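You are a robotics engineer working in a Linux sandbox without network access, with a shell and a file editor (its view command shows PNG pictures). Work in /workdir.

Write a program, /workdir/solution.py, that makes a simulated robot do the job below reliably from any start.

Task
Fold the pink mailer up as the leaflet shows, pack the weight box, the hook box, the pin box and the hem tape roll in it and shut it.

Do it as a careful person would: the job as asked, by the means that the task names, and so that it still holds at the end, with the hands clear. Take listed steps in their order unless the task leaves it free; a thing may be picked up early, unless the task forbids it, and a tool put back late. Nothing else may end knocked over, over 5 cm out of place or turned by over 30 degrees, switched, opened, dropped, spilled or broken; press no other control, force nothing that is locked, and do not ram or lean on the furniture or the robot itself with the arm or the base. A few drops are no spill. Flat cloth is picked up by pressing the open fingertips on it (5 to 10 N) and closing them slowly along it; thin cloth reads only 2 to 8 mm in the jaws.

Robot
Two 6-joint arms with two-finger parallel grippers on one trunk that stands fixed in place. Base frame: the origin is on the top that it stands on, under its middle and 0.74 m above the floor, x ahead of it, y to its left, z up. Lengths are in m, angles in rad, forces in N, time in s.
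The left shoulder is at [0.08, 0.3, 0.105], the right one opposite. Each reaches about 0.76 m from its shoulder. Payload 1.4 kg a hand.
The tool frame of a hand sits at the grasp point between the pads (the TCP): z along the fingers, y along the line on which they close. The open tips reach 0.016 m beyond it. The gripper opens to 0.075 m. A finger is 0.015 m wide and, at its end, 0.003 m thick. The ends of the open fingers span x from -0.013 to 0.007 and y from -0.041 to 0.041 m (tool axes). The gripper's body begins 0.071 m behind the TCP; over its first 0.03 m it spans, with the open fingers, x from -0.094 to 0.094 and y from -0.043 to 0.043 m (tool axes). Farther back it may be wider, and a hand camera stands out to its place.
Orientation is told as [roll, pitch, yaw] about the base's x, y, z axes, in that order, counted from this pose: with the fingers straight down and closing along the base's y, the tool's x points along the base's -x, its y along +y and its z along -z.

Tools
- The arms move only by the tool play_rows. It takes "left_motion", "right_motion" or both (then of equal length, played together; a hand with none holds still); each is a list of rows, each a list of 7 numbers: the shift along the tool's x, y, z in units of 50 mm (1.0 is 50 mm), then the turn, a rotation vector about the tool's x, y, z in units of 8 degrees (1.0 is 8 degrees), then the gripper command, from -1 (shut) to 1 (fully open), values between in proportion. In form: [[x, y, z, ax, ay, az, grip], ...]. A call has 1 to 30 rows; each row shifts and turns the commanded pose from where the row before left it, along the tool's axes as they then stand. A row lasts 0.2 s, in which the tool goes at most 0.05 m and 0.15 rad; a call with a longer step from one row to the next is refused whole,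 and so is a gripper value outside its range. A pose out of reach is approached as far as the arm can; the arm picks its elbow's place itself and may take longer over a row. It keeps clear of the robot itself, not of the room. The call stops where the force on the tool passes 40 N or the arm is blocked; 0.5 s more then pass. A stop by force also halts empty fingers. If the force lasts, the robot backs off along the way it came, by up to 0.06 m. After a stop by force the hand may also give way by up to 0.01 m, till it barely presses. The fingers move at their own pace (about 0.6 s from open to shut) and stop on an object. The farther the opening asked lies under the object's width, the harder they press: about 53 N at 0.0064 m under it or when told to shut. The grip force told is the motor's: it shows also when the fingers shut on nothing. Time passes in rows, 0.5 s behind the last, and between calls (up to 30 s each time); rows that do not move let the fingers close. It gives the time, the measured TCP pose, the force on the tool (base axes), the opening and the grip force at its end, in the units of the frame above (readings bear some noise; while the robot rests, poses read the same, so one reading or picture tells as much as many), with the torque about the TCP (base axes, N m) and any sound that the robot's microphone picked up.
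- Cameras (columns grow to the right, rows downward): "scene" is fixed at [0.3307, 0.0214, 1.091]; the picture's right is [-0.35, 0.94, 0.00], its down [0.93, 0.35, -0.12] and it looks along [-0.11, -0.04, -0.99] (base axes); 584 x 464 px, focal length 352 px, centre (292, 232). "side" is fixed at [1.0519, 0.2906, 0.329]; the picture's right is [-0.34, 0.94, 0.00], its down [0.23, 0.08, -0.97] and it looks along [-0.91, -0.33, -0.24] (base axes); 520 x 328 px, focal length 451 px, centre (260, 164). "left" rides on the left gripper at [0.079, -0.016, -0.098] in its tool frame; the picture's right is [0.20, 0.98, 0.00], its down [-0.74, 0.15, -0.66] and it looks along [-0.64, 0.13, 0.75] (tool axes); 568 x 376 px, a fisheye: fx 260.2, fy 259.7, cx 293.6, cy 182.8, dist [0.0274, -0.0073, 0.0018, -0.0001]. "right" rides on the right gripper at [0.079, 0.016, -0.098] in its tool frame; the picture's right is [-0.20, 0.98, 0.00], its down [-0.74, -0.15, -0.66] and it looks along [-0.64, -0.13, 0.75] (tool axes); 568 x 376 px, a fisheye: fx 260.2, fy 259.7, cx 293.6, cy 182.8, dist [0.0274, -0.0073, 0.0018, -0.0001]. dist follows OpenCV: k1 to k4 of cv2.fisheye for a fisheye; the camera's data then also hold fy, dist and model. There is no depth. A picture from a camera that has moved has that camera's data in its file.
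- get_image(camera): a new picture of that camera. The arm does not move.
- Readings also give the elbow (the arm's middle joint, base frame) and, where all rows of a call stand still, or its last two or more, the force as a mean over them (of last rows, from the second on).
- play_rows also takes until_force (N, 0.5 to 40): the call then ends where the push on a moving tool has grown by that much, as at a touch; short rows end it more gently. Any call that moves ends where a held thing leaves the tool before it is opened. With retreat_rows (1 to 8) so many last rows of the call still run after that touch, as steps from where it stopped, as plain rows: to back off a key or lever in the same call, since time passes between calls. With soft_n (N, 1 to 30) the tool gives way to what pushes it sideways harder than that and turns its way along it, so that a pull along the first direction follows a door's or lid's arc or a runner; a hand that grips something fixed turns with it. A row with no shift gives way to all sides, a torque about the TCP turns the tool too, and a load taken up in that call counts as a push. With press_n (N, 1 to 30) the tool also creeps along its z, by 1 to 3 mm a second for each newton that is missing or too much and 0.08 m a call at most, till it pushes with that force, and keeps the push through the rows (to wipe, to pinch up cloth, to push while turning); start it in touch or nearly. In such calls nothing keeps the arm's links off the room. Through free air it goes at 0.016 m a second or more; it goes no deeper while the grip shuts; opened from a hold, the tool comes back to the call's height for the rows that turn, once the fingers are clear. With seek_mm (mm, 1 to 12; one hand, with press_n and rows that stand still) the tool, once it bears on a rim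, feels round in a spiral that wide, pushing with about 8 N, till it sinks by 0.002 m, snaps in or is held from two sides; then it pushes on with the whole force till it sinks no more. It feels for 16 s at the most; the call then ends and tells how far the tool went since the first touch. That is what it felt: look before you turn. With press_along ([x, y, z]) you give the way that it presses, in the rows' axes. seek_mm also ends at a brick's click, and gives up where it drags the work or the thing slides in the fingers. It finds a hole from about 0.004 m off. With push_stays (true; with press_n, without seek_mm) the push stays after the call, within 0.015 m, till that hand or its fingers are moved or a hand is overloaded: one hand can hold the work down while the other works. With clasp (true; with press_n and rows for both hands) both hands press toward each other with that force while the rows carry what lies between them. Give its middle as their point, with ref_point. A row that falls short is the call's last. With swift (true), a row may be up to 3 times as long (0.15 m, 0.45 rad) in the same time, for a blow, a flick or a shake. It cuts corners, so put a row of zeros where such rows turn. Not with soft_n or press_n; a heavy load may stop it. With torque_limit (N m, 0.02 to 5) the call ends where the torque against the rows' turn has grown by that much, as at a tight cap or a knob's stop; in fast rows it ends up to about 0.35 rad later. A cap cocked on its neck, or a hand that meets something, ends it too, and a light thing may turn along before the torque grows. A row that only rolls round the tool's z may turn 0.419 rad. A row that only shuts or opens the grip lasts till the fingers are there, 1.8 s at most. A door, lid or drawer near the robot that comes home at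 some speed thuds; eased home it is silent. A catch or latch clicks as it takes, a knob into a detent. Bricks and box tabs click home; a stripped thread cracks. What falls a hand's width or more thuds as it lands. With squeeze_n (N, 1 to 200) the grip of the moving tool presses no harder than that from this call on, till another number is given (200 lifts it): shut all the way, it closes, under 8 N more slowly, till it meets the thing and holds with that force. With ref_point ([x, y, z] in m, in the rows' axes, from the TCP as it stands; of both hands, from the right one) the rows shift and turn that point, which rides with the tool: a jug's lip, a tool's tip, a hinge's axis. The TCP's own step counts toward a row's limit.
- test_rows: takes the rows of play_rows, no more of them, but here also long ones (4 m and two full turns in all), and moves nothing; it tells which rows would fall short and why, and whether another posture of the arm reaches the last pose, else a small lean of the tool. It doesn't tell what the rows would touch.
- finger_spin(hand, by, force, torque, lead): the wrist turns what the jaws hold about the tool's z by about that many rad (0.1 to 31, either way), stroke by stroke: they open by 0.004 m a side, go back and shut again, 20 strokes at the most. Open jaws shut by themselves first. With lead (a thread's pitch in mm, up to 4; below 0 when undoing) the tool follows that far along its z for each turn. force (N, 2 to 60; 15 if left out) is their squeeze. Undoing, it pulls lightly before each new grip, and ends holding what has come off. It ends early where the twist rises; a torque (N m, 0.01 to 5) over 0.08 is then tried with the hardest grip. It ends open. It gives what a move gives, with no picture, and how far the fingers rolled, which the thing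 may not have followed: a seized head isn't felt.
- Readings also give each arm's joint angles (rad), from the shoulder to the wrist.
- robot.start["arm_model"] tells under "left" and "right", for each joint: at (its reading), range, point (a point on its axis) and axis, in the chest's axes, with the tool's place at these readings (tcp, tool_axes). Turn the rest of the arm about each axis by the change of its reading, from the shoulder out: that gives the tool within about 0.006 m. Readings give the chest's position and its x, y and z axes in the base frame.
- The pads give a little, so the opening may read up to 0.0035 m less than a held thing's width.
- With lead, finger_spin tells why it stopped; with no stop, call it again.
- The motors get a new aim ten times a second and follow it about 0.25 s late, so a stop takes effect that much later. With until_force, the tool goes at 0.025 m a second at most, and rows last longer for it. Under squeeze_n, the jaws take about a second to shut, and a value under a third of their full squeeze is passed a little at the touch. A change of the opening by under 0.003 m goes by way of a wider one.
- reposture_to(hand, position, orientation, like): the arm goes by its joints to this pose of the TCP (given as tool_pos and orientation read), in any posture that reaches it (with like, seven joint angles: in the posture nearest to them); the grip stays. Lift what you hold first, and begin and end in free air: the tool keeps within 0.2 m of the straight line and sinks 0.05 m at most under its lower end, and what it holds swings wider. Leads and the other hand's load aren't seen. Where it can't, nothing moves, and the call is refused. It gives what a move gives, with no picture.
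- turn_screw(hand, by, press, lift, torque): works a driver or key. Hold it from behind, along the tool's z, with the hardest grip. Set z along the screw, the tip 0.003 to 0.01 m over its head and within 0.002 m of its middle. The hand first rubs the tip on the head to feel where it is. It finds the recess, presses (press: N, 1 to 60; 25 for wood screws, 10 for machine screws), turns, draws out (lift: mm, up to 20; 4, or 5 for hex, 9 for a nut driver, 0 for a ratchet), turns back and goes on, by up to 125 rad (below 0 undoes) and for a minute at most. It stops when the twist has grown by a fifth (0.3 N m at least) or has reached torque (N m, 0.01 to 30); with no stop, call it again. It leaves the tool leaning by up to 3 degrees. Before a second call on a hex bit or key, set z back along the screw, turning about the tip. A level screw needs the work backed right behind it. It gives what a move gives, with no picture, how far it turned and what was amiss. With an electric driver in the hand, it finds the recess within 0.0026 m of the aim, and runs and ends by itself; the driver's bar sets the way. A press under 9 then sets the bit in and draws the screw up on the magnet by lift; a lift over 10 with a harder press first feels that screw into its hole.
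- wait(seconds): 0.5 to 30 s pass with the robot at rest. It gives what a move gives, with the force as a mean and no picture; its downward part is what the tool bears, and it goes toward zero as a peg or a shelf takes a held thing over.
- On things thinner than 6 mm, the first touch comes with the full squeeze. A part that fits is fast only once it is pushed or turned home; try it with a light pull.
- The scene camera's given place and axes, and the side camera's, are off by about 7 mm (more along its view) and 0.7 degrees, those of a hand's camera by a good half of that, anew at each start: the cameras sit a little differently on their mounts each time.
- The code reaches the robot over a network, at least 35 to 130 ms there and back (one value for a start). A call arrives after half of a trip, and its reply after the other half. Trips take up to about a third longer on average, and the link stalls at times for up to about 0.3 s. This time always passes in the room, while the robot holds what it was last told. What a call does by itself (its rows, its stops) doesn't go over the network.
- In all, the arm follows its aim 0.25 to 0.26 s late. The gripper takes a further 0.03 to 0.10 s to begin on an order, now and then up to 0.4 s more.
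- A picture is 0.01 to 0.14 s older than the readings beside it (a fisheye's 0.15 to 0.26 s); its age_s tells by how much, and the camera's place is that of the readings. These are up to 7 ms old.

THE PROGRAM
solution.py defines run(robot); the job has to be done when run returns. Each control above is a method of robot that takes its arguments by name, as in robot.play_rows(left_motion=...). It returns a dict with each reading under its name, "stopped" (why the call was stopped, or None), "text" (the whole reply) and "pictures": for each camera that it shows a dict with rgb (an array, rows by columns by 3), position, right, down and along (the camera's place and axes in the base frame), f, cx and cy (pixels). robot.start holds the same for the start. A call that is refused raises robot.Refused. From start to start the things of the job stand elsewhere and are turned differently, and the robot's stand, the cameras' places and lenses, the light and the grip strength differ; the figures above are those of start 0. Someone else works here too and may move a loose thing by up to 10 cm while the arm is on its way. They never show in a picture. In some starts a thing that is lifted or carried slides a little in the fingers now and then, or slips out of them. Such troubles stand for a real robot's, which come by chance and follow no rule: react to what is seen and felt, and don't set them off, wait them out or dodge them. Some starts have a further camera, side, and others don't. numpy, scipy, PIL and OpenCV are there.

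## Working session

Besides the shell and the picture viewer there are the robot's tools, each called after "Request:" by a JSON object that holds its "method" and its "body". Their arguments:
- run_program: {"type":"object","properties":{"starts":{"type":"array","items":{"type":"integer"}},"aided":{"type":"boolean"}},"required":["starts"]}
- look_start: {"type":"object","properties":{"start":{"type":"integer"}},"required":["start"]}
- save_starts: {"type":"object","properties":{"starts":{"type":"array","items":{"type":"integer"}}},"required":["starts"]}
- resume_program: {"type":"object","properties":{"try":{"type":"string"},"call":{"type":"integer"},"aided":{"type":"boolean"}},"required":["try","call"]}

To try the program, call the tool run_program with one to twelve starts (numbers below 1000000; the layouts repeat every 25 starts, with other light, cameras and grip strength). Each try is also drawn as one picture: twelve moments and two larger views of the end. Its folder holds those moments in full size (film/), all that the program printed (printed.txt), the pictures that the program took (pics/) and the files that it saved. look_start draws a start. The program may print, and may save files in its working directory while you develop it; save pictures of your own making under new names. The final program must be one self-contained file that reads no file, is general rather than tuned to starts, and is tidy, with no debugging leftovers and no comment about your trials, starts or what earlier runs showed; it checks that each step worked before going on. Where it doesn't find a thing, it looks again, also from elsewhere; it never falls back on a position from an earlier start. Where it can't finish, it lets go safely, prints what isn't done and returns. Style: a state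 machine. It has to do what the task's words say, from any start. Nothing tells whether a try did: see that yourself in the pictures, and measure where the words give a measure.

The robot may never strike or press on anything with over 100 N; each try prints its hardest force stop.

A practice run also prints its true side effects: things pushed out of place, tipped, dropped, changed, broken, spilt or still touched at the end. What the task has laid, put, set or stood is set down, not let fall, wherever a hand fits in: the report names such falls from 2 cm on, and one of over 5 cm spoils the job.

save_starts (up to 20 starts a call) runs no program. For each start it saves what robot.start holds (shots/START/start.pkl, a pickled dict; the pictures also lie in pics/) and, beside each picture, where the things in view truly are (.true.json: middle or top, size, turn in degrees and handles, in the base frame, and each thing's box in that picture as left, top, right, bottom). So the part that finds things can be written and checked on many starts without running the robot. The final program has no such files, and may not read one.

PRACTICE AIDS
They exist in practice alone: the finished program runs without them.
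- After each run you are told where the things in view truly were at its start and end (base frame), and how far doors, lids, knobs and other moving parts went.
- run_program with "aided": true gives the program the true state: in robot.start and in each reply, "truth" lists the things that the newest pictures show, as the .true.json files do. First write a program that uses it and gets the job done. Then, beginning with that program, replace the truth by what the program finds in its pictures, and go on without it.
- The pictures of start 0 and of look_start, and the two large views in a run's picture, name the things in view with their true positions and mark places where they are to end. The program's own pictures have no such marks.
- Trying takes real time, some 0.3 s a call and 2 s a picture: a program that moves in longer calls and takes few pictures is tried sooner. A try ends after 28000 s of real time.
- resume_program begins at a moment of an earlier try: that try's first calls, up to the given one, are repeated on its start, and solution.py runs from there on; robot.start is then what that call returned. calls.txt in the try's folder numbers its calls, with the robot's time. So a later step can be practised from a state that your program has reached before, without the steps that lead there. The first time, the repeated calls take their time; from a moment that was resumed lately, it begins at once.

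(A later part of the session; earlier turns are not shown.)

```bash
cd /workdir/src; cat d_sight.py lib.py t2.py
```

```text
# ---------------------------------------------------------------- seeing the mailer

FIELD = np.radians(60)
POST = np.array([(0, 0, 12, 47), (0, 0, 45, 36)] + [(0, 0, z, 25) for z in range(70, 700, 22)], float)
FOOT_BALLS = np.array([(base[0] + x, base[1] + y, 0, 24) for base in BASE.values()
                       for x in (-20, 20) for y in range(-80, 81, 20)], float)
MOUNT_DOUBT = np.r_[[4.0] * 3, np.radians([0.45] * 3)]
CALIBRATION_DOUBT = {'scene': np.r_[[9.0] * 3, np.radians([0.7] * 3)],
                     **dict.fromkeys(SIDES, np.r_[MOUNT_DOUBT, np.radians([3.0] * 6)])}


class Picture:
    """A picture, its lens and the camera's place."""

    def __init__(self, camera, data):
        self.camera, self.rgb = camera, np.asarray(data['rgb'], np.float32)
        axes = Rotation.from_matrix(np.column_stack([data['right'], data['down'], data['along']])).as_matrix()
        self.place = self.reported = Frame(axes, 1000 * np.array(data['position']))
        self.focal, self.centre = vec(data['f'], data.get('fy', data['f'])), vec(data['cx'], data['cy'])
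        self.fisheye = np.r_[data['dist'][::-1], 1] if data.get('model') == 'fisheye' else None
        self.shape = self.rgb.shape[:2]
        red, green, blue = cv2.split(cv2.GaussianBlur(self.rgb, (0, 0), 0.6))
        clipped = (red > 248) & (green < 222) & (blue > 0.86 * green)
        self.tint = (np.where(clipped, np.maximum(red, 1.4 * green), red) + blue - 2 * green) / (0.25 * green + 25)
        self.pink = np.clip((self.tint - 0.15) / 0.45, 0, 1) * (red < 3.2 * green + 25)
        self.hidden = (red < 60) & (np.abs(self.tint) < 0.3)
        self.wobble = np.r_[[0.4] * 3, np.radians([0.03] * 3)] if camera == 'scene' else np.r_[[1.0] * 3, np.radians([0.25] * 3)]

    def project(self, points, place=None):
        local = (place or self.place).local(points)
        if self.fisheye is None:
            return local[..., :2] / local[..., 2:] * self.focal + self.centre
        off = np.hypot(local[..., 0], local[..., 1]) + 1e-9
        angle = np.minimum(np.arctan2(off, local[..., 2]), 2.2)
        return local[..., :2] * (angle * np.polyval(self.fisheye, angle ** 2) / off)[..., None] * self.focal + self.centre

    def hide(self, balls):
        """Mark where balls (centre and radius) of the robot may hide something, and what lies outside the lens's field."""
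        mask = np.zeros(self.shape, np.uint8)
        if self.fisheye is not None:
            cv2.circle(mask, tuple(int(v) for v in self.centre), int(FIELD * self.focal[0]) + 100, 1, 200)
        local = self.place.local(balls[:, :3])
        away = np.linalg.norm(local, axis=1)
        seen = (away > balls[:, 3] + 25) & (local[:, 2] > 0.1 * away)
        spread = np.tan(np.arcsin(balls[seen, 3] / away[seen])) * (1 if self.fisheye is not None else (away / local[:, 2])[seen])
        for (u, v), radius in zip(self.project(balls[seen, :3]), spread * self.focal[0]):
            cv2.circle(mask, (round(u), round(v)), round(radius) + 2, 1, -1)
        self.hidden = (cv2.dilate(self.hidden.astype(np.uint8), np.ones((3, 3))) | mask) > 0
        self.evidence = np.where(self.hidden & (self.pink < 0.8), 0, 2 * self.pink - 1).astype(np.float32)

    def sample(self, image, pixels, outside=0):
        pixels = np.float32(pixels).reshape(len(pixels), -1, 2)
        return cv2.remap(image, pixels, None, cv2.INTER_LINEAR, borderMode=cv2.BORDER_CONSTANT, borderValue=outside)

    def from_above(self, frame, half_size, step):
        """Pixels of a grid on a level plane, x along the columns and y along the rows."""
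        x, y = np.meshgrid(*(np.arange(-half, half + step / 2, step) for half in half_size))
        return np.float32(self.project(frame(np.dstack([x, y, 0 * x]))))

    def grain(self, point):
        """The size (mm) of a pixel at a point."""
        return np.linalg.norm(point - self.place.p) / self.focal[0]


def edge_marks(spacing):
    """Points along the panels' edges on the flat blank, the edges' directions there, and the panels' numbers."""
    marks = [(a + (b - a) * share, unit(b - a), number) for number, panel in enumerate(PANELS.values())
             for a, b in zip(panel.outline, np.roll(panel.outline, -1, 0))
             for count in [int(np.linalg.norm(b - a) / spacing) + 1] for share in (np.arange(count) + 0.5) / count]
    return [np.array(column) for column in zip(*marks)]


def carried_by(crease, name):
    return name is not None and (name == crease or carried_by(crease, PANELS[name].parent))


MARKS, MARK_WAYS, MARK_PANELS = edge_marks(7)
CARRIED = np.array([[carried_by(crease, name) for crease in CREASES] for name in PANELS])
RIMS = np.vstack([panel.rim for panel in PANELS.values()])
RIM_PANELS = np.concatenate([[number] * len(panel.rim) for number, panel in enumerate(PANELS.values())])
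RIM_ENDS = np.flatnonzero(np.diff(RIM_PANELS)) + 1


def stacked_frames(mailer):
    frames = mailer.panel_frames().values()
    return np.array([frame.R for frame in frames]), np.array([frame.p for frame in frames])


def card_rims(mailer, depth=0.0):
    R, p = stacked_frames(mailer)
    return np.einsum('nij,nj->ni', R[RIM_PANELS], RIMS + EZ * depth) + p[RIM_PANELS]


def silhouette(picture, rims, place=None):
    mask = np.zeros(picture.shape, np.uint8)
    for points in rims:
        for outline in np.split(np.int32(np.round(picture.project(points, place) * 16)), RIM_ENDS):
            cv2.fillPoly(mask, [outline], 1, cv2.LINE_4, 4)
    return mask


def overlap(picture, rims, place=None):
    """How much more pink than other things (square mm) there is where the mailer would be."""
    mask = silhouette(picture, [rims], place)
    return cv2.mean(picture.evidence, mask)[0] * cv2.countNonZero(mask) * picture.grain(rims[0]) ** 2


def climb(score, start, doubt, rounds=(1, 0.7, 0.35)):
    """Values near the start for which the score is high, found one at a time."""
    def gain(values):
        return score(values) - 60 * (((values - start) / np.maximum(doubt, 1e-9)) ** 2).sum()

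    best, most = start, gain(start)
    for scale in rounds:
        for k in np.flatnonzero(doubt):
            trials = [best + np.eye(len(best))[k] * doubt[k] * scale * share for share in (-2, -1.2, -0.5, 0.5, 1.2, 2)]
            most, best = max([(most, best)] + [(gain(trial), trial) for trial in trials], key=lambda pair: pair[0])
    return best


def outline_errors(picture, mailer, reach):
    """How far (pixels) the pink region's edge lies from the mailer's outline, with the weight of each finding,
    and how the outline moves with the mailer's values and with the camera's place."""
    R, p = stacked_frames(mailer)
    points = np.einsum('nij,nj->ni', R[MARK_PANELS], MARKS) + p[MARK_PANELS]
    pixels = picture.project(points)
    slopes = np.stack([picture.project(points + axis * 0.1) - pixels for axis in np.eye(3)], 2) * 10
    along = np.einsum('nij,njk,nk->ni', slopes, R[MARK_PANELS], MARK_WAYS)
    length = np.linalg.norm(along, axis=1) + 1e-9
    across = along[:, ::-1] * [1, -1] / length[:, None]
    mark, across = np.tile(np.arange(len(MARKS)), 2), np.vstack([across, -across])
    slope = np.einsum('ni,nij->nj', across, slopes[mark])
    pixels = pixels[mark] + across * np.abs((slope * R[MARK_PANELS[mark], :, 2]).sum(1, keepdims=True)) * CARD / 2
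    mask = np.float32(silhouette(picture, [card_rims(mailer, depth) for depth in (-CARD / 2, CARD / 2)]))
    free = picture.sample(mask, pixels[:, None] + across[:, None] * vec(2.2, 4.5)[:, None], 1).max(1) < 0.3
    mark, across, slope, pixels = mark[free], across[free], slope[free], pixels[free]
    if not len(mark):
        return np.zeros(0), np.zeros(0), np.zeros((0, 3 + len(CREASES))), np.zeros((0, 6))

    steps = np.arange(-reach - 3, reach + 3.1, 0.5)
    line = pixels[:, None] + across[:, None] * steps[:, None]
    pink, hidden = picture.sample(picture.pink, line), picture.sample(np.float32(picture.hidden), line, 1)
    drop = (pink[:, 3:-9] - pink[:, 9:-3]) * (np.maximum(hidden[:, 9:-3], hidden[:, 12:]) < 0.3)
    best = (drop * np.exp(-(steps[6:-6] / reach) ** 2 / 2)).argmax(1)
    rows = np.arange(len(best))[:, None]
    tint = picture.sample(picture.tint, line)[rows, best[:, None] + np.arange(13)]
    fall = np.maximum(tint[:, :-2] - tint[:, 2:], 0) ** 2 + 1e-9
    errors = steps[best + 6] + fall @ np.arange(-2.5, 2.6, 0.5) / fall.sum(1)
    weights = (drop[rows[:, 0], best] > 0.5) * np.minimum(1, length[mark] * 7 / 8)

    points = points[mark]
    axes = np.einsum('nij,nj->ni', R[1:], [PANELS[name].axis for name in CREASES])
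    hinges = np.einsum('nij,nj->ni', R[1:], [PANELS[name].hinge for name in CREASES]) + p[1:]
    folding = (np.cross(points[:, None] - hinges, slope[:, None]) * axes).sum(2) * CARRIED[MARK_PANELS[mark]]
    turning = np.cross(points - mailer.frame.p, slope)[:, 2:]
    return (errors, weights, np.hstack([slope[:, :2], np.radians(np.hstack([turning, folding]))]),
            -np.hstack([slope, np.cross(points - picture.place.p, slope)]))


def nudged(place, nudge):
    """A place shifted, and turned about itself, in the base's axes."""
    return Frame(turn(nudge[3:]) @ place.R, place.p + nudge[:3])


class Eyes:
    """The cameras, with what is known of the errors in their mounts and in the arms' joints."""

    def __init__(self, rig):
        self.rig = rig
        self.offsets = {camera: np.zeros(len(doubt)) for camera, doubt in CALIBRATION_DOUBT.items()}
        self.mounts = {side: rig.read(side).inverse() @ Picture(side, rig.robot.start['pictures'][side]).reported
                       for side in SIDES}

    def place(self, picture, offsets):
        if picture.camera == 'scene':
            return nudged(picture.reported, offsets)
        mount = self.mounts[picture.camera]
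        joints = joints_of(picture.camera, picture.reported @ mount.inverse())
        return tool_frame(picture.camera, joints + offsets[6:]) @ nudged(mount, offsets[:6])

    def take(self, camera, data=None):
        picture = Picture(camera, data or self.rig.call('get_image', camera=camera)['pictures'][camera])
        picture.place = self.place(picture, self.offsets[camera])
        arms = [np.c_[arm_balls(side, self.rig.joints(side), self.rig.gap(side))[0], RADII + (1 if side == camera else 6)]
                for side in SIDES]
        if camera != 'scene':
            own = SIDES.index(camera)
            arms[own] = np.c_[(picture.place @ self.mounts[camera].inverse())(hand_balls(camera, self.rig.gap(camera))[0]),
                              RADII[:HAND_COUNT] + 1][:-len(CAMERA)]
        picture.hide(np.vstack(arms + [POST, FOOT_BALLS]))
        return picture

    def calibration_slopes(self, picture):
        """How the camera's place changes with each of its offsets."""
        offsets = self.offsets[picture.camera]
        here = self.place(picture, offsets)
        there = [self.place(picture, offsets + step) for step in np.eye(len(offsets)) * 1e-4]
        return np.array([np.r_[place.p - here.p, turn_vector(place.R @ here.R.T)] for place in there]).T * 1e4

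    def settle(self, pictures, mailer, expected, doubt, calibrating=False, reaches=(9, 7, 5, 4, 3, 3, 3)):
        """Fit the mailer's outline to the pictures' edges, and with `calibrating` the cameras' and joints' offsets too.

        Each picture's place may wobble a little. Returns the mailer and how uncertain each of its values remains.
        """
        cameras = list(self.offsets) if calibrating else []
        doubts = [doubt] + [CALIBRATION_DOUBT[camera] for camera in cameras] + [picture.wobble for picture in pictures]
        spans = np.split(np.arange(sum(map(len, doubts))), np.cumsum([len(part) for part in doubts])[:-1])
        prior = np.diag(1 / np.maximum(np.concatenate(doubts), 1e-4) ** 2)
        for reach in reaches:
            centres = [self.place(picture, self.offsets[picture.camera]) for picture in pictures]
            wobbles = [np.r_[picture.place.p - centre.p, turn_vector(picture.place.R @ centre.R.T)]
                       for picture, centre in zip(pictures, centres)]
            now = np.concatenate([mailer.values - expected.values] + [self.offsets[camera] for camera in cameras] + wobbles)
            now[2] = wrap(now[2])
            findings = []
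            for picture, span in zip(pictures, spans[1 + len(cameras):]):
                errors, weights, by_mailer, by_camera = outline_errors(picture, mailer, reach)
                slopes = np.zeros((len(errors), len(now)))
                slopes[:, spans[0]], slopes[:, span] = by_mailer, by_camera
                if calibrating:
                    slopes[:, spans[1 + cameras.index(picture.camera)]] = by_camera @ self.calibration_slopes(picture)
                findings.append((errors, weights, slopes))
            errors, weights, slopes = (np.concatenate(column) for column in zip(*findings))
            step = np.zeros(len(now))
            for _ in range(4):
                trusted = slopes.T * weights / (1 + ((errors - slopes @ step) / (reach / 3)) ** 2) / 1.5 ** 2
                information = trusted @ slopes + prior
                step = np.linalg.solve(information, trusted @ errors - prior @ now)
            mailer = Mailer.of(mailer.values + step[spans[0]])
            for camera, span in zip(cameras, spans[1:]):
                self.offsets[camera] = self.offsets[camera] + step[span]
            for picture, wobble, span in zip(pictures, wobbles, spans[1 + len(cameras):]):
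                picture.place = nudged(self.place(picture, self.offsets[picture.camera]), wobble + step[span])
        self.note = [(round(float(w.sum())), round(float(np.median(np.abs(e[w > 0]))), 2) if w.any() else None) for e, w, _ in findings]
        return mailer, np.sqrt(np.diag(np.linalg.inv(information)))[spans[0]]

    def search(self, picture, mailer, yaws):
        """The place anywhere in the scene picture at which the mailer, folded as it is, fits best."""
        small, best = cv2.resize(picture.evidence, None, fx=0.5, fy=0.5, interpolation=cv2.INTER_AREA), (-np.inf,)
        padded = cv2.copyMakeBorder(small, *[60] * 4, cv2.BORDER_CONSTANT)
        middle = picture.place.p - picture.place.R[:, 2] * picture.place.p[2] / picture.place.R[2, 2]
        for yaw in yaws:
            mask = silhouette(picture, [card_rims(mailer.moved(Frame.flat(*middle[:2], yaw)))])
            left, top, width, height = cv2.boundingRect(mask)
            stamp = cv2.resize(np.float32(mask[top:top + height, left:left + width]), None, fx=0.5, fy=0.5, interpolation=cv2.INTER_AREA)
            _, score, _, corner = cv2.minMaxLoc(cv2.matchTemplate(padded, stamp, cv2.TM_CCORR))
            best = max(best, (score, yaw, *(picture.project(middle) + 2 * (vec(*corner) - 60) - (left, top))))
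        ray = picture.place.R @ np.r_[(best[2:] - picture.centre) / picture.focal, 1]
        return mailer.moved(Frame.flat(*(picture.place.p - ray * picture.place.p[2] / ray[2])[:2], best[1]))

    def fit(self, pictures, start, doubt):
        """The mailer as the pictures show it, near where it is thought to be; and how uncertain its values remain."""
        def score(values):
            rims = card_rims(Mailer.of(values))
            return sum(overlap(picture, rims) for picture in pictures)

        coarse = np.where(doubt > np.r_[3, 3, 1.5, [5] * len(CREASES)], doubt, 0)
        return self.settle(pictures, Mailer.of(climb(score, start.values, coarse)), start, doubt)

    def calibrate(self, pictures, blank):
        """Find the errors of cameras and joints from pictures of the flat blank."""
        rims = card_rims(blank)
        for picture in pictures:
            if picture.camera != 'scene':
                def turned(degrees):
                    return picture.place @ Frame(turn(np.radians(degrees)))
                picture.place = turned(climb(lambda degrees: overlap(picture, rims, turned(degrees)), np.zeros(3), np.full(3, 4.0),
                                             (1, 0.6, 0.4, 0.2)))
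        doubt, wobbles = np.r_[20, 20, 2, [0] * len(CREASES)], [picture.wobble for picture in pictures]
        for picture in pictures:
            picture.wobble = np.r_[[15.0] * 3, np.radians([5.0] * 3)]
            self.settle([picture], blank, blank, 0 * doubt, reaches=(14, 10, 7, 5, 4))
        for picture, wobble in zip(pictures, wobbles):
            picture.wobble = wobble
        blank, _ = self.settle(pictures, blank, blank, doubt, True, (6, 6, 5, 4, 3, 3))
        return blank
import glob,pickle,time,json,sys
for f in sorted(glob.glob('/workdir/src/[a-z]_*.py')): exec(compile(open(f).read(),f,'exec'))
np.set_printoptions(precision=1,suppress=True,linewidth=200)
class Still:
    Refused=Exception
    def __init__(s,start): s.start=start
def truth_of(n):
    return {t['name']:t for f in glob.glob(f'/workdir/shots/{n}/pics/*.true.json') for t in json.load(open(f))['things']}
def draw(pic,mailer,scale=1,extra=None):
    im=pic.rgb.astype('u1')[...,::-1].copy(); im[pic.hidden]=im[pic.hidden]*.6+[60,0,0]
    im=cv2.resize(im,None,fx=scale,fy=scale,interpolation=cv2.INTER_CUBIC)
    for m,c in ((extra,(0,255,0)),(mailer,(0,255,255))):
        if m is not None:
            for o in np.split(np.int32(np.round(((pic.project(card_rims(m))+.5)*scale-.5)*16)),RIM_ENDS): cv2.polylines(im,[o],True,c,1,cv2.LINE_AA,4)
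    return im
def sheet(ims,cols,name='/workdir/dev/v.png'):
    h=max(i.shape[0] for i in ims); w=max(i.shape[1] for i in ims); ims=[cv2.copyMakeBorder(i,0,h-i.shape[0],0,w-i.shape[1],0) for i in ims]
    ims+=[np.zeros((h,w,3),'u1')]*(-len(ims)%cols); cv2.imwrite(name,np.vstack([np.hstack(ims[k:k+cols]) for k in range(0,len(ims),cols)]))
exec(open('lib.py').read())
TR={'024_start0':(91.9,-106.1,45),'024_start6':(162.6,-35.4,45),'024_start11':(140,90,90),'020_start4':(233.3,35.4,45),'020_start29':(233.3,35.4,45)}
for run,T in TR.items():
    L=pickle.load(open(f'../runs/{run}/log.pkl','rb')); s=L[0]['r']; rig=Rig(Still(s)); eyes=Eyes(rig); t0=time.time()
    p=eyes.take('scene',s['pictures']['scene']); m=eyes.search(p,Mailer(Frame()),range(0,360,8)); m,d=eyes.fit([p],m,np.r_[12,12,5,[0]*len(CREASES)])
    pics=[p]
    for e in L:
        if e['name']=='get_image' and e['kw']['camera']!='scene':
            rig.reply=e['last']; c=e['kw']['camera']
            if rig.read(c).p[2]>28: pics.append(eyes.take(c,e['r']['pictures'][c]))
    for N in (99,5):
        eyes.offsets={c:0*v for c,v in eyes.offsets.items()}
        use=[p]+[q for c in SIDES for q in [q for q in pics if q.camera==c][:N]]
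        for q in use: q.place=q.reported
        b=eyes.calibrate(use,m)
        print(run,len(use),'blank err',b.values[:3]-T,'t',round(time.time()-t0,1),'scene',eyes.offsets['scene'][:3],np.degrees(eyes.offsets['scene'][3:]))
        for c in SIDES: print('   ',c,eyes.offsets[c][:3],np.degrees(eyes.offsets[c][3:6]),np.degrees(eyes.offsets[c][6:]))
        if N>10: print('   ',eyes.note); full={c:eyes.offsets[c][6:] for c in SIDES}; sheet([draw(q,b) for q in use[:1]+use[1::2]][:9],3,f'../dev/cal_{run}.png')
```

```bash
cd /workdir/src; cat d_motion.py e_plan.py
```

```text
# ---------------------------------------------------------------- moving

ROW_TURN = 0.115
FAST, STEADY, SLOW = 38.0, 10.0, 4.0


class Aim:
    """A tool pose to pass through, with the finger gap, the pace (mm a row) and the fingertips' push (N)."""

    def __init__(self, pose, gap, step=STEADY, push=(0, 0, 0)):
        self.pose, self.gap, self.step, self.push = pose, gap, step, np.array(push, float)


def between(start, end, share):
    """The tool pose a share of the way from one to another, the fingertips going straight."""
    R = start.R @ turn(turn_vector(start.R.T @ end.R) * share)
    return Frame(R, start(TIP) * (1 - share) + end(TIP) * share - R @ TIP)


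def row_count(start, end, step, swing=ROW_TURN):
    distance = max(np.linalg.norm(end.p - start.p), np.linalg.norm(end(TIP) - start(TIP)))
    return max(1, int(np.ceil(max(distance / step, np.linalg.norm(turn_vector(start.R.T @ end.R)) / swing))))


def rows_needed(last, aim):
    return max(row_count(last.pose, aim.pose, aim.step), int(np.linalg.norm(aim.push - last.push) / 3))


def blend(last, aim, count):
    return [Aim(between(last.pose, aim.pose, share), last.gap + (aim.gap - last.gap) * share, aim.step,
                last.push + (aim.push - last.push) * share) for share in np.arange(1, count + 1) / count]


def joint_line(a, b, step=0.07):
    return np.linspace(a, b, int(np.abs(b - a).max() / step) + 2)


def joints_of(side, pose):
    return solve_joints(side, pose.R, pose.p)[0][0]


class Rig:
    """The two arms. Poses are true ones: the joints' bias, drag and give are made up for."""

    def __init__(self, robot):
        self.robot = robot
        self.reply = robot.start
        self.bias = {side: np.zeros(6) for side in SIDES}
        self.slack = {side: np.zeros(6) for side in SIDES}
        self.sent, self.told = {}, {}
        for side in SIDES:
            self.take_over(side, min(FULL_GAP, self.gap(side)))
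        self.random = np.random.default_rng(0)

    def take_over(self, side, gap):
        self.sent[side] = self.read(side)
        self.told[side] = Aim(self.pose(side), gap)

    def read(self, side):
        R = Rotation.from_euler('xyz', self.reply[f'{side}_orientation']).as_matrix() @ DOWN
        return Frame(R, 1000 * np.array(self.reply[f'{side}_tool_pos']))

    def gap(self, side):
        return 1000 * self.reply[f'{side}_finger_gap']

    def joints(self, side):
        return joints_of(side, self.read(side)) + self.bias[side]

    def pose(self, side):
        return tool_frame(side, self.joints(side))

    def balls(self, side):
        """The arm where it is and where it has been sent."""
        return arm_balls(side, [self.joints(side), joints_of(side, self.sent[side])], [self.gap(side)] * 2)

    def call(self, name, **arguments):
        try:
            return getattr(self.robot, name)(**arguments)
        except self.robot.Refused as refusal:
            raise Trouble(f'{name} was refused: {refusal}')

    def rest(self, seconds=0.5):
        self.reply = self.call('wait', seconds=seconds)

    def rows(self, side, way):
        """One aim for each row of a way."""
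        return [row for last, aim in zip([self.told[side]] + way, way) for row in blend(last, aim, rows_needed(last, aim))]

    def paired_rows(self, aims):
        """Rows that bring both hands to their aims at the same time."""
        count = max(rows_needed(self.told[side], aim) for side, aim in aims.items())
        return {side: blend(self.told[side], aim, count) for side, aim in aims.items()}

    def command(self, side, aim):
        """The pose to ask for so that the soft, dragging joints come to rest at the aim."""
        q = joints_of(side, aim.pose)
        self.slack[side] = np.clip(self.slack[side] + 3 * (q - joints_of(side, self.told[side].pose)) / DRAG, -1, 1)
        self.told[side] = aim
        return tool_frame(side, np.clip(straining(side, q, aim.push) - self.bias[side] + DRAG * self.slack[side], LOW, HIGH))

    def play(self, rows, loose=False, **options):
        """Play rows of aims for one hand or both; the shorter list waits at its end.

        With `loose`, card that slides out from between the fingers is no reason to give up.
        """
        motions = {side: [] for side in rows}
        for k in range(max(map(len, rows.values()))):
            aims = {side: some[min(k, len(some) - 1)] for side, some in rows.items()}
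            goals = {side: self.command(side, aim) for side, aim in aims.items()}
            for left in range(max(row_count(self.sent[side], goals[side], 48, 0.147) for side in rows), 0, -1):
                for side, aim in aims.items():
                    pose, self.sent[side] = self.sent[side], between(self.sent[side], goals[side], 1 / left)
                    spin = np.degrees(turn_vector(pose.R.T @ self.sent[side].R))
                    grip = np.clip(2 * aim.gap / FULL_GAP - 1, -1, 1)
                    motions[side].append([float(v) for v in (*pose.local(self.sent[side].p) / 50, *spin / 8, grip)])
        for first in range(0, max(map(len, motions.values())), 30):
            part = {f'{side}_motion': motion[first:first + 30] for side, motion in motions.items()}
            self.reply = self.call('play_rows', **part, **options)
            why = self.reply['stopped'] or next((key for key in self.reply if 'out of reach' in key), None)
            if why:
                for side in SIDES if self.reply['stopped'] else rows:
                    self.take_over(side, self.told[side].gap)
                if loose and 'left the tool' in why:
                    return self.play(self.paired_rows({side: some[-1] for side, some in rows.items()}), loose, **options)
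                raise (Slipped if 'left the tool' in why else Trouble)(f'the arm was held up: {why}')

    def move(self, side, way, **options):
        self.play({side: self.rows(side, way)}, **options)

    def load(self, side):
        """The push (N) that would explain how far the fingertips are from where they were sent."""
        q = self.joints(side)
        torque = (joints_of(side, self.sent[side]) + self.bias[side] - q) * STIFFNESS
        noise = DRAG * STIFFNESS
        motion = tip_motion(side, q)[0]
        return np.linalg.lstsq(motion / noise[:, None], torque / noise, rcond=None)[0]

    def lag(self, side):
        """How far the fingertips are short of their aim."""
        return self.told[side].pose(TIP) - self.pose(side)(TIP)

    def push_for(self, side, shift):
        """The push (N) that bends the arm so that the fingertips shift that far."""
        motion = tip_motion(side, self.joints(side))[0]
        return np.linalg.solve(motion.T @ (motion / STIFFNESS[:, None]), shift)

    def follow(self, stages, resting=None, most=6.0):
        """Pass through stages of aims, pushing up to `most` newtons harder where the fingertips lag.

        The `resting` hand bears on something firm, so its height is left alone.
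        """
        extra = dict.fromkeys(SIDES, np.zeros(3))
        for aims in stages:
            for attempt in range(3):
                self.play(self.paired_rows({side: Aim(aim.pose, aim.gap, aim.step, aim.push + extra[side])
                                            for side, aim in aims.items()}), True)
                lags = {side: self.lag(side) * [1, 1, side != resting] for side in aims}
                self.watch(lags, extra)
                for side, lag in lags.items():
                    push = extra[side] + 0.7 * self.push_for(side, lag)
                    extra[side] = push * min(1, most / (np.linalg.norm(push) + 1e-9))
                if max(map(np.linalg.norm, lags.values())) < 4.5:
                    break

    def clearance(self, side, joints, gap, blocks, other=None):
        """Gaps to the table and the things on it, and to the robot, for each posture."""
        balls = arm_balls(side, joints, gap)
        things = block_gaps(balls[:, MOVING], RADII[MOVING], blocks)
        return things, robot_gaps(balls, self.balls(OTHER[side]) if other is None else other)

    def route(self, side, start, goal, gap, blocks, margin=18.0):
        """Postures that lead through free air from one posture to another."""
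        ends = self.clearance(side, np.array([start, goal]), gap, blocks)

        def free(a, b):
            q = joint_line(a, b)
            away = [np.abs(q - end).max(1) * 120 for end in (start, goal)]
            for gaps, at_ends, wanted in zip(self.clearance(side, q, gap, blocks), ends, (margin, 25.0)):
                if (gaps < np.minimum(wanted, np.minimum(at_ends[0] + away[0] / 3, at_ends[1] + away[1] / 3) - 2)).any():
                    return False
            return wrist_reach(q).min() > 65

        def shifted(q, shifts):
            pose = tool_frame(side, q)
            moved, room = solve_joints(side, [pose.R] * len(shifts), pose.p + np.array(shifts))
            return list(np.clip(moved, LOW + 0.03, HIGH - 0.03)[room > -0.3])

        if free(start, goal):
            return [start, goal]
        trees = []
        for end in (start, goal):
            back = -tool_frame(side, end).R[:, 2]
            ways = [way * reach for reach in (40, 90, 150) for way in (EZ, back, unit(EZ + back))]
            trees.append([[end]] + [[end, q] for q in shifted(end, ways) if free(end, q)])

        def length(chain):
            return np.abs(np.diff(chain, axis=0)).max(1).sum()

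        for chain in sorted((a + b[::-1] for a in trees[0] for b in trees[1]), key=length)[1:40]:
            if all(free(a, b) for a, b in zip(chain, chain[1:])):
                return chain
        for attempt in range(300):
            via = start + (goal - start) * self.random.uniform(size=6) + self.random.normal(size=6) * 0.35
            via = np.clip(via - vec(0, 0.25, 0.2, 0, 0, 0), LOW + 0.1, HIGH - 0.1)
            via[2] = max(via[2], 0.7)
            if min(gaps[0] for gaps in self.clearance(side, via, gap, blocks)) < 25:
                continue
            reached = []
            for tree in trees:
                nearest = sorted(tree, key=lambda chain: np.abs(chain[-1] - via).max())[:3]
                reached.append(next((chain + [via] for chain in nearest if free(chain[-1], via)), None))
                if reached[-1]:
                    tree.append(reached[-1])
            if all(reached):
                return reached[0] + reached[1][-2::-1]
        raise Trouble(f'no free way for the {side} arm')

    def travel_rows(self, side, goal, gap, blocks, margin=18.0):
        last = self.told[side].pose
        (start, end), room = solve_joints(side, [last.R, goal.R], [last.p, goal.p])
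        if room[1] < 0:
            raise Trouble(f'a pose is out of the {side} arm\'s reach')
        widest = max(gap, self.told[side].gap)
        chain = self.route(side, np.clip(start, LOW + 0.01, HIGH - 0.01), end, widest, blocks, margin)
        way = []
        for a, b in zip(chain, chain[1:]):
            fine = [tool_frame(side, q) for q in joint_line(a, b, 0.015)]
            for here, ahead in zip(fine, fine[1:] + [None]):
                if ahead is None or row_count(last, ahead, FAST) > 1:
                    way.append(Aim(here, gap, FAST))
                    last = here
        return self.rows(side, way)

    def travel(self, side, goal, gap, blocks, margin=18.0):
        self.play({side: self.travel_rows(side, goal, gap, blocks, margin)})


# ---------------------------------------------------------------- choosing postures

ANY_AXES = np.array([lean(heading, tilt, camera)
                     for tilt, count in ((0, 1), (12, 6), (24, 12), (36, 16), (48, 20), (60, 24))
                     for heading in np.arange(count) * 360 / count for camera in range(0, 360, 24)])


def shortfall(values, wanted, scale):
    return (np.maximum(0, wanted - values) / scale) ** 2


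def at_tip(R, point):
    """The tool pose that has the middle between the fingertips at a point."""
    return Frame(R, point - R @ TIP)


def backed(side, pose, distance):
    """The pose drawn back along the fingers, leaning as far as the joints' limits make it."""
    tip = pose(TIP - EZ * distance)
    for _ in range(12):
        pose = tool_frame(side, np.clip(joints_of(side, at_tip(pose.R, tip)), LOW + 0.05, HIGH - 0.05))
    return pose


def cheapest_chain(states, costs, weights):
    """One state from each stage, so that the states' costs and the steps between them are least."""
    total, back, last = None, [], None
    for stage, cost in zip(states, costs):
        keep = np.argsort(cost)[:min(450, np.isfinite(cost).sum())]
        if not len(keep):
            raise Trouble('a place is out of reach')
        here = stage[keep] * weights
        if last is None:
            total, came = cost[keep], None
        else:
            strides = ((last[:, None] - here) ** 2).sum(-1)
            steps = total[:, None] + strides + strides ** 2 / 5
            total, came = steps.min(0) + cost[keep], steps.argmin(0)
        back.append((keep, came))
        last = here
    index, chain = total.argmin(), []
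    for keep, came in reversed(back):
        chain.append(keep[index])
        index = index if came is None else came[index]
    return chain[::-1], total.min()


class Stage:
    """Hand poses, in the mailer's frame, any of which would do at one moment of a stroke."""

    def __init__(self, side, axes, tips, blocks, gap=0.0, push=(0, 0, 0), bias=0.0, most=220):
        self.side, self.blocks, self.gap, self.push = side, blocks, gap, np.array(push, float)
        places = tips - axes @ TIP
        balls = hand_balls(side, gap) @ axes.transpose(0, 2, 1) + places[:, None]
        cost = bias + shortfall(block_gaps(balls, (RADII + MARGINS)[:HAND_COUNT], blocks), 0, 2)
        self.axes, self.places, self.cost, self.most = axes, places, cost, most

    def pose(self, index):
        return Frame(self.axes[index], self.places[index])

    def rate(self, frame, room_blocks, others=None):
        """Joints for each pose with the mailer at a place, and how cramped each posture is."""
        side = self.side
        q, room = solve_joints(side, frame.R @ self.axes, frame(self.places))
        rough = np.where(room > 0.07, self.cost + shortfall(room, 0.3, 0.12), np.inf)
        keep = np.argsort(rough)[:min(self.most, (rough < rough.min() + 60).sum())]
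        cost = np.full(len(q), np.inf)
        if len(keep):
            balls = arm_balls(side, q[keep], self.gap)
            gaps = np.minimum(block_gaps(balls[:, MOVING], (RADII + MARGINS)[MOVING], room_blocks),
                              block_gaps(frame.local(balls[:, BEHIND_HAND]), (RADII + MARGINS)[BEHIND_HAND], self.blocks))
            cost[keep] = rough[keep] + shortfall(gaps, 0, 2.5) + shortfall(robot_gaps(balls, others), 35, 5)
            if np.linalg.norm(self.push) > 2.5:
                asked = arm_balls(side, straining(side, q[keep], frame.R @ self.push), self.gap)
                gaps = np.minimum(robot_gaps(asked, others), block_gaps(asked[:, MOVING], RADII[MOVING], FEET))
                cost[keep] += shortfall(gaps, 30, 4)
        return q, cost


def pointing(side, point, blocks, push=(0, 0, 0)):
    """The shut fingertips at a point, any way round that spares the wrist."""
    strain = (np.linalg.norm(np.cross(ANY_AXES @ HAND, push), axis=1) / 900) ** 2
    return Stage(side, ANY_AXES, point, blocks, 0.0, push, strain)


def pressing(side, point, blocks, push):
    """The shut fingertips bearing down on a point."""
    axes = ANY_AXES[ANY_AXES[:, 2, 2] < -cosd(30)]
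    return Stage(side, axes, point + EZ * 3, blocks, 0.0, push, (np.linalg.norm(np.cross(axes @ HAND, EZ), axis=1) / 70) ** 2)


class Stroke:
    """The least cramped way through some stages, with the mailer at a place; `alike` takes the same choice in each."""

    def __init__(self, stages, frame, room_blocks, others=None, alike=False):
        self.side = stages[0].side
        states, costs = zip(*(stage.rate(frame, room_blocks, others) for stage in stages))
        if alike:
            self.chain, self.cost = [sum(costs).argmin()] * len(stages), sum(costs).min()
            if self.cost == np.inf:
                raise Trouble('a place is out of reach')
        else:
            self.chain, self.cost = cheapest_chain(states, costs, vec(3, 3, 3, 3, 3, 2.2))
        self.aims = [Aim(frame @ stage.pose(k), stage.gap, STEADY, frame.R @ stage.push) for stage, k in zip(stages, self.chain)]
        self.joints = np.array([q[k] for q, k in zip(states, self.chain)])
        self.note = ' '.join(str(round(c[k])) for c, k in zip(costs, self.chain)) + ' ' + ' | '.join(d for d,_ in __import__('itertools').groupby(describe(a.pose.R) for a in self.aims))

    def balls(self, part=slice(None)):
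        """The arm at each stage, and where it is sent in order to push."""
        postures = []
        for q, aim in list(zip(self.joints, self.aims))[part]:
            postures.append(arm_balls(self.side, q, aim.gap))
            if np.linalg.norm(aim.push) > 2.5:
                postures.append(arm_balls(self.side, straining(self.side, q, aim.push), aim.gap))
        return np.vstack(postures)


def describe(R):
    z = R[:, 2]
    return '%d>%d c%d' % (round(np.degrees(np.arccos(-z[2]))), np.degrees(np.arctan2(z[1], z[0])), np.degrees(np.arctan2(R[1, 0], R[0, 0])))
```

```bash
cd /workdir/src; cat f_job.py
```

```text
# ---------------------------------------------------------------- the folds, in the mailer's frame

BALANCE = vec(0, 50, 0)
FRICTION = 0.6
PIN = 7.0
WINGS = ('left lid wing', 'right lid wing')

# Rolling in a side flap. Each stage gives the box's roll, the back wall's angle, the outer wall's angle, the angle
# of the two creases beyond it and the leading finger's place on the inner wall (along, depth); then either the
# hand's tilt and gap, or how far up the outer wall the trailing finger bears.
FLAP_STAGES = [
    (10, 91, -4, 0, 92, 30, 55, 0, 0),
    (10, 91, -4, 0, 90, -22, 55, 0, 0),
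    (10, 91, -4, 0, 50, -21, 55, 0, 0),
    (0, 72, 12, 6, 48, -9, 55, 0, 0),
    (0, 72, 33, 14, 46, -3, 55, 0, 0),
    (0, 72, 50, 26, 45, -2, 55, 20, 0),
    (0, 72, 52, 40, 45, -2, 55, 58, 0),
    (0, 76, 68, 44, 45, -2, 0, 0, 38),
    (0, 91, 90, 46, 45, -2, 0, 0, 40),
    (0, 90, 90, 60, 45, -2, 0, 0, 42),
    (0, 89, 90, 71, 51, -2, 0, 0, 27),
    (0, 89, 90, 76, 60, -2, 0, 0, 14),
]


def flap_parts(end):
    return [f'{end} {part}' for part in ('outer wall', 'wall top', 'inner wall')]


def end_parts(end):
    return flap_parts(end) + [f'{end} front ear', f'{end} back ear']


class Grip:
    """A pinch on a standing panel: the hand's pose in the mailer's frame once the creases are at the angles."""

    def __init__(self, panel, angles, pose):
        self.panel, self.angles, self.pose = panel, angles, pose

    def found(self, mailer):
        """The hand's pose for taking hold of the panel as it stands; a wall turns to the fingers by itself."""
        wanted = Mailer(Frame(), self.angles).panel_frames()[self.panel]
        pose = mailer.panel_frames()[self.panel] @ wanted.inverse() @ self.pose
        return at_tip(mailer.frame.R @ self.pose.R, pose(TIP)) if 'wall' in self.panel else pose


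def front_grips(angle):
    """Grips on the front wall; a positive tilt leans the hand toward the nearer end."""
    hinge = Frame(about(EX, 90 - angle), (0, -HALF_WIDTH, 0))
    return [Grip('front wall', {'front wall': angle}, hinge @ at_tip(lean(180 * (x > 0), tilt, camera), vec(x, 0, 36)))
            for x in (-50, 50) for tilt in (-30, -15, 0, 15, 30) for camera in (0, 180)]


def ear_grips(end):
    ear = f'{end} back ear'
    return [Grip(ear, {'back wall': 91, ear: 90}, at_tip(lean(90, tilt, -90), vec(END[end] * EAR_HINGE, 20, 26)))
            for tilt in (15, 25, 35)]


def end_grips(end):
    wall = f'{end} outer wall'
    return [Grip(wall, {wall: 90}, at_tip(lean(90, tilt, camera), vec(END[end] * 94.5, y, 32)))
            for y in (-25, 0, 25) for tilt in (-15, 0, 15, 30) for camera in (-90, 90)]


FRONT_GRIPS = front_grips(86)
STEEP_GRIPS = front_grips(102)
EAR_GRIPS = {end: ear_grips(end) for end in SIDES}
END_GRIPS = {end: end_grips(end) for end in SIDES}


def gripping(side, grips, shape):
    """The grips as one stage."""
    panel = grips[0].panel
    held = end_parts(panel.split()[0]) if 'outer' in panel else [panel]
    axes, tips = np.array([grip.pose.R for grip in grips]), np.array([grip.pose(TIP) for grip in grips])
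    return Stage(side, axes, tips, shape.folded(grips[0].angles).blocks(held), 20.0, -EZ * PIN * ('ear' in panel))


def riding(side, shape, panel, point, force=None, blocks=()):
    """The fingertips at a place on the flat blank, carried along by a panel; force is added to what the crease needs."""
    part, frame = PANELS[panel], shape.panel_frames()[panel]
    if force is not None:
        force += crease_torque(panel, shape.angles[panel]) / ((point - part.hinge) @ part.outward)
    return pointing(side, frame(point), shape.blocks() + list(blocks), frame.R[:, 2] * (force or 0))


def wall_stages(shape, wall):
    """Stages that get under a wall, push it over and down, and let it spring back; and what the holder keeps clear of.

    The way in under the back wall is at the lid's far corner, and from there down behind the rising lid.
    """
    back = wall == 'back wall'

    def bent(angle):
        """The lid bends back where it meets the holding hand."""
        return shape.folded({wall: angle, 'lid': -1.25 * max(0, angle - 103) * back})

    def behind(angle, depth, pushing=True):
        force = back * np.interp(angle, (60, 100, 130), (1, 2, 7)) if pushing else None
        return riding('right', bent(angle), wall, vec(48, 113 * PANELS[wall].outward[1], depth), force)

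    if back:
        path = [(0, 0, 112, 285, 25), (0, 0, 106, 280, -20), (0, 0, 74, 254, -22), (18, 12, 72, 246, -12),
                (34, 18, 68, 215, -12), (48, 12, 60, 170, -12)]
        entry = [riding('right', shape.folded({wall: angle, 'lid': lid}), 'lid', vec(*point)) for angle, lid, *point in path]
    else:
        path = [(0, 48, -150, 25), (0, 48, -146, -20), (0, 48, -121, -24), (30, 48, -114, -14)]
        entry = [riding('right', shape.folded({wall: angle}), wall, vec(*point)) for angle, *point in path]
    stops = [(65, -5), (90, -5), (115, -3), (133, -3), (138, -4)] + [(146, -4), (152, -4)] * (not back)
    over = [behind(*stop) for stop in stops]
    away = [behind(*stop, False) for stop in ((stops[-1][0] - 15, -9), (105, -9), (80, -35))]
    clear = bent(110).blocks() + bent(stops[-1][0]).blocks(('lid', 'tuck flap') + WINGS)
    return entry + over + away, pressing('left', vec(45, -13, CARD) if back else vec(35, 22, CARD), clear, -EZ * 10)


def ear_stages(shape, ear, peak=153):
    """Stages that lead the fingertips down behind an ear and round its crease, low enough not to tip its wall."""
    x, y = PANELS[ear].outward[0], PANELS[PANELS[ear].parent].outward[1]
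    side, start = ear.split()[0], shape.angles[ear]
    wings = [block for tipped in (-8, 5, 18)
             for block in shape.folded({'back wall': min(95, shape.angles['back wall'] + tipped)}).halo(WINGS, 10)]

    def behind(angle, depth, height, force=None):
        point = vec(x * 136, y * (HALF_WIDTH + height), depth)
        return riding(side, shape.folded({ear: angle}), ear, point, force, wings)

    entry = shape.panel_frames()[ear](vec(x * 136, y * (HALF_WIDTH + 25), -22))
    if start < 0:
        along = vec(x * (EAR_HINGE + 40 * cosd(start)), y * (HALF_WIDTH + 25), 57 * sind(start) - 24)
        entry = shape.panel_frames()[PANELS[ear].parent](along)
    first = max(start + 15, 0)
    angles = np.linspace(first, peak, int((peak - first) / 22) + 2)
    pushes = [behind(angle, -5, np.interp(angle, (70, 120), (15, 32)), 0) for angle in angles]
    return ([pointing(side, entry, shape.blocks() + wings + shape.halo([ear], 8))] + pushes
            + [behind(peak - 20, -7, 50), behind(peak - 40, -7, 80)])


def rolled(end, roll):
    """The mailer's frame with one end raised, the other end's crease staying on the table."""
    pivot, R = vec(-END[end] * HALF_LENGTH, 0, 0), about(EY, -END[end] * roll)
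    return Frame(R, pivot - R @ pivot)


def flap_stages(shape, side, first):
    """Stages that lift a side flap, stand its outer wall up with one finger and roll its inner wall in with the other."""
    (outer, top, inner), end, stages = flap_parts(side), END[side], []
    ways = [(y, sway, camera) for y in (-12, 0, 12) for sway in (-36, -24, -12, 0, 12, 24, 36) for camera in (-90, 90)]
    ys, sways, _ = np.array(ways).T
    for roll, back, wall, curl, along, depth, tilt, gap, height in FLAP_STAGES:
        state = shape.moved(rolled(side, roll)).folded({'back wall': back if first else 89, outer: wall, top: curl, inner: curl})
        frames = state.panel_frames()
        leading = frames[inner](vec(end * (INNER_HINGE + along), 0, depth))
        force = crease_torque(inner, curl) / along
        push = frames[inner].R[:, 2] * force
        if height:
            span = leading - frames[outer](vec(end * (HALF_LENGTH + height), 0, -2))
            tilt, gap = np.degrees(np.arctan2(span[2], -end * span[0])), np.linalg.norm(span) - 4
            torque = crease_torque(outer, wall) - force * (along + 65 * cosd(2 * curl))
            push = push + frames[outer].R[:, 2] * max(0, torque) / (height if wall < 90 else 62) - EZ * np.interp(curl, (46, 60), (0, 3.5))
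        axes = np.array([lean(90 + 90 * end, tilt, camera) @ about(EY, sway) for _, sway, camera in ways])
        tips = leading + vec(end * cosd(tilt), 0, -sind(tilt)) * (gap / 2 + 2) + axes[:, :, 2] * 3 + ys[:, None] * EY
        blocks = state.blocks(end_parts(side)) + state.halo(WINGS + ('lid',), 15)
        stages.append(Stage(side, axes, tips, blocks, gap, push, (sways / 35) ** 2 + ((ys - 12) / 8) ** 2))
    return stages


# ---------------------------------------------------------------- packing, in the mailer's frame

class Notion:
    """A thing to pack: its size, its place in the box and whether the fingers close along its length."""

    def __init__(self, size, place, lengthwise):
        self.size, self.place, self.lengthwise = vec(*size), vec(*place, CARD), lengthwise
        self.width = size[0] if lengthwise else size[1]
        self.round = size[0] == size[1]

    def block(self, frame):
        return frame, self.size * [-0.5, -0.5, 0], self.size * [0.5, 0.5, 1]

    def grips(self):
        """Hand poses in the thing's own frame, whose origin is under its middle."""
        cameras = (90, -90) if self.lengthwise else (0, 180)
        return [at_tip(lean(camera, tilt, camera), vec(0, 0, self.size[2] - 11))
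                for camera in cameras for tilt in (-36, -24, -12, 0, 12)]

    def way_in(self):
        """The thing's placements above the box and on its floor."""
        return [Frame(p=self.place + EZ * height) for height in (78, 0)]


NOTIONS = {
    'weight box': Notion((72, 46, 18), (-41, 2), False),
    'hook box': Notion((68, 46, 20), (41, 2), False),
    'pin box': Notion((60, 40, 18), (-32, -27), True),
    'hem tape roll': Notion((48, 48, 20), (36, -26), True),
}


def hand_stage(side, poses, blocks, gap, push=(0, 0, 0)):
    return Stage(side, np.array([pose.R for pose in poses]), np.array([pose(TIP) for pose in poses]), blocks, gap, push)


def sweep_stages(side, shape):
    """The open fingers go down in front of the first two boxes and push them to the back."""
    return [hand_stage(side, [at_tip(lean(90, tilt, -90), vec(0, y, z)) for tilt in (6, 12, 18, 24, 30)], shape.blocks(), 70)
            for y, z in ((-42, 90), (-40, 13), (11, 13), (-5, 13), (-25, 90))]


# ---------------------------------------------------------------- shutting, in the mailer's frame

def tuck_pinches(side, slants, places):
    """Hand poses on the flat blank that pinch the tuck flap, coming from its free edge or slanting in from the side."""
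    flat = [np.column_stack([np.cross(closing, -EY), closing, -EY]) for closing in (EZ, -EZ)]
    return [at_tip(about(EZ, -END[side] * slant) @ R, vec(END[side] * x, TUCK_HINGE + y, CARD / 2))
            for slant in slants for R in flat for x, y in places]


def tuck_grips(side):
    upright = {'back wall': 89, 'lid': 0, 'tuck flap': 0}
    frame = Mailer(Frame(), upright).panel_frames()['tuck flap']
    return [Grip('tuck flap', upright, frame @ pose) for pose in tuck_pinches(side, (15, 30, 45, 60), [(-25, 18), (0, 18)])]


TUCK_GRIPS = {side: tuck_grips(side) for side in SIDES}


def wing_stages(shape, side, peak=146):
    """Stages that lead the fingertips round a lid wing's crease from behind, and let it spring back."""
    wing = f'{side} lid wing'

    def behind(angle, depth, force=None):
        return riding(side, shape.folded({wing: angle}), wing, 
                      vec(END[side] * np.interp(angle, (10, 35, 100), (124, 129, 123)), 203, depth), force)

    first = shape.angles[wing]
    pushes = [behind(angle, -4, 0) for angle in np.linspace(first + 10, peak, int((peak - first) / 22) + 1)]
    return [behind(first, -26)] + pushes + [behind(peak - 20, -8), behind(105, -9), behind(80, -30)]


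TUCK_STOPS = [(-5, 0), (-10, 25), (-14, 50), (-14, 75), (-14, 100), (8, 78), (26, 60), (42, 48)]


def tuck_stages(shape, side):
    """The lid's and the tuck flap's angles while a pinch creases the flap, then draws the lid and its wings down."""
    pinches, stages = tuck_pinches(side, (15, 30, 45, 60, 75), [(x, 26) for x in (0, 25, 50)]), []
    for lid, tuck in TUCK_STOPS:
        state = shape.folded({'lid': lid, 'tuck flap': tuck})
        frame = state.panel_frames()['tuck flap']
        stages.append(hand_stage(side, [frame @ pinch for pinch in pinches], state.blocks(['tuck flap']), 3.0, -EZ * 2))
    for shift in (vec(0, 44, 0), vec(0, 44, -55)):
        stages.append(hand_stage(side, [frame @ Frame(p=shift) @ pinch for pinch in pinches], state.blocks(['tuck flap']), 26.0))
    return stages


# Shutting with one open hand: the front finger bears the tuck flap down and bends it in, the rear finger joins in to
# lower the lid and then presses it home alone. Each stage gives the lid's and the flap's angle, and then either the
# hand's tilt and gap or how far the rear finger stays off the lid.
LOWERING = [(30, 66, 0, 62), (43, 74, 0, 62)]
TUCKING = [(47, 92, 9), (51, 107, 6), (55, 115, 0), (64, 114, -1), (72, 112, -1)]
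HOMING = [(75, 102, 17, 50), (79, 98, 6, 60), (85, 93, 3, 64), (92, 89, 0, 64)]


def shut_stages(shape, side):
    ways, stages = [(sway, camera) for sway in (-36, -24, -12, 0, 12, 24, 36) for camera in (0, 180)], []
    first = shape.angles['lid'], shape.angles['tuck flap'] + 3, 0, 62
    for row in [first] * 2 + [row for row in LOWERING if row[0] > first[0] + 8] + TUCKING + HOMING:
        lid, tuck, *hand = row
        state = shape.folded({'lid': lid, 'tuck flap': tuck})
        frames = state.panel_frames()
        front = frames['tuck flap'](vec(0, TUCK_HINGE + 37, 1))
        rear = frames['lid'](vec(0, TUCK_HINGE - 37, -hand[0] if row in TUCKING else 1))
        if row in TUCKING:
            hand = np.degrees(np.arctan2(*(rear - front)[:0:-1])), np.linalg.norm(rear - front)
        tilt, gap = hand
        half = vec(0, cosd(tilt), sind(tilt)) * gap / 2
        tips = (rear - half if row in HOMING else front + half) + EZ * 24 * (not stages)
        if row in HOMING:
            push = -EZ * np.interp(lid, (76, 92), (2, 7))
        else:
            push = frames['tuck flap'].R[:, 2] * 0.065 * np.clip(tuck - 52, 0, 50) - EZ * (lid > 52)
        axes = np.array([lean(90, tilt, camera) @ about(EY, sway) for sway, camera in ways])
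        blocks = state.blocks(('lid', 'tuck flap', 'front wall') + WINGS)
        stages.append(Stage(side, axes, tips, blocks, gap, push, np.array([(sway / 24) ** 2 for sway, _ in ways])))
    return stages


def backstop_stages(shape, side):
    """Stages that set the fingertips behind the back wall."""
    blocks = [block for lid in (36, 72) for block in shape.folded({'lid': lid}).moved(Frame(p=-EY * 7)).blocks()]
    return [pointing(side, vec(0, HALF_WIDTH + away, 48), blocks, -EY * force) for away, force in ((26, 0), (-1, 4))]
```

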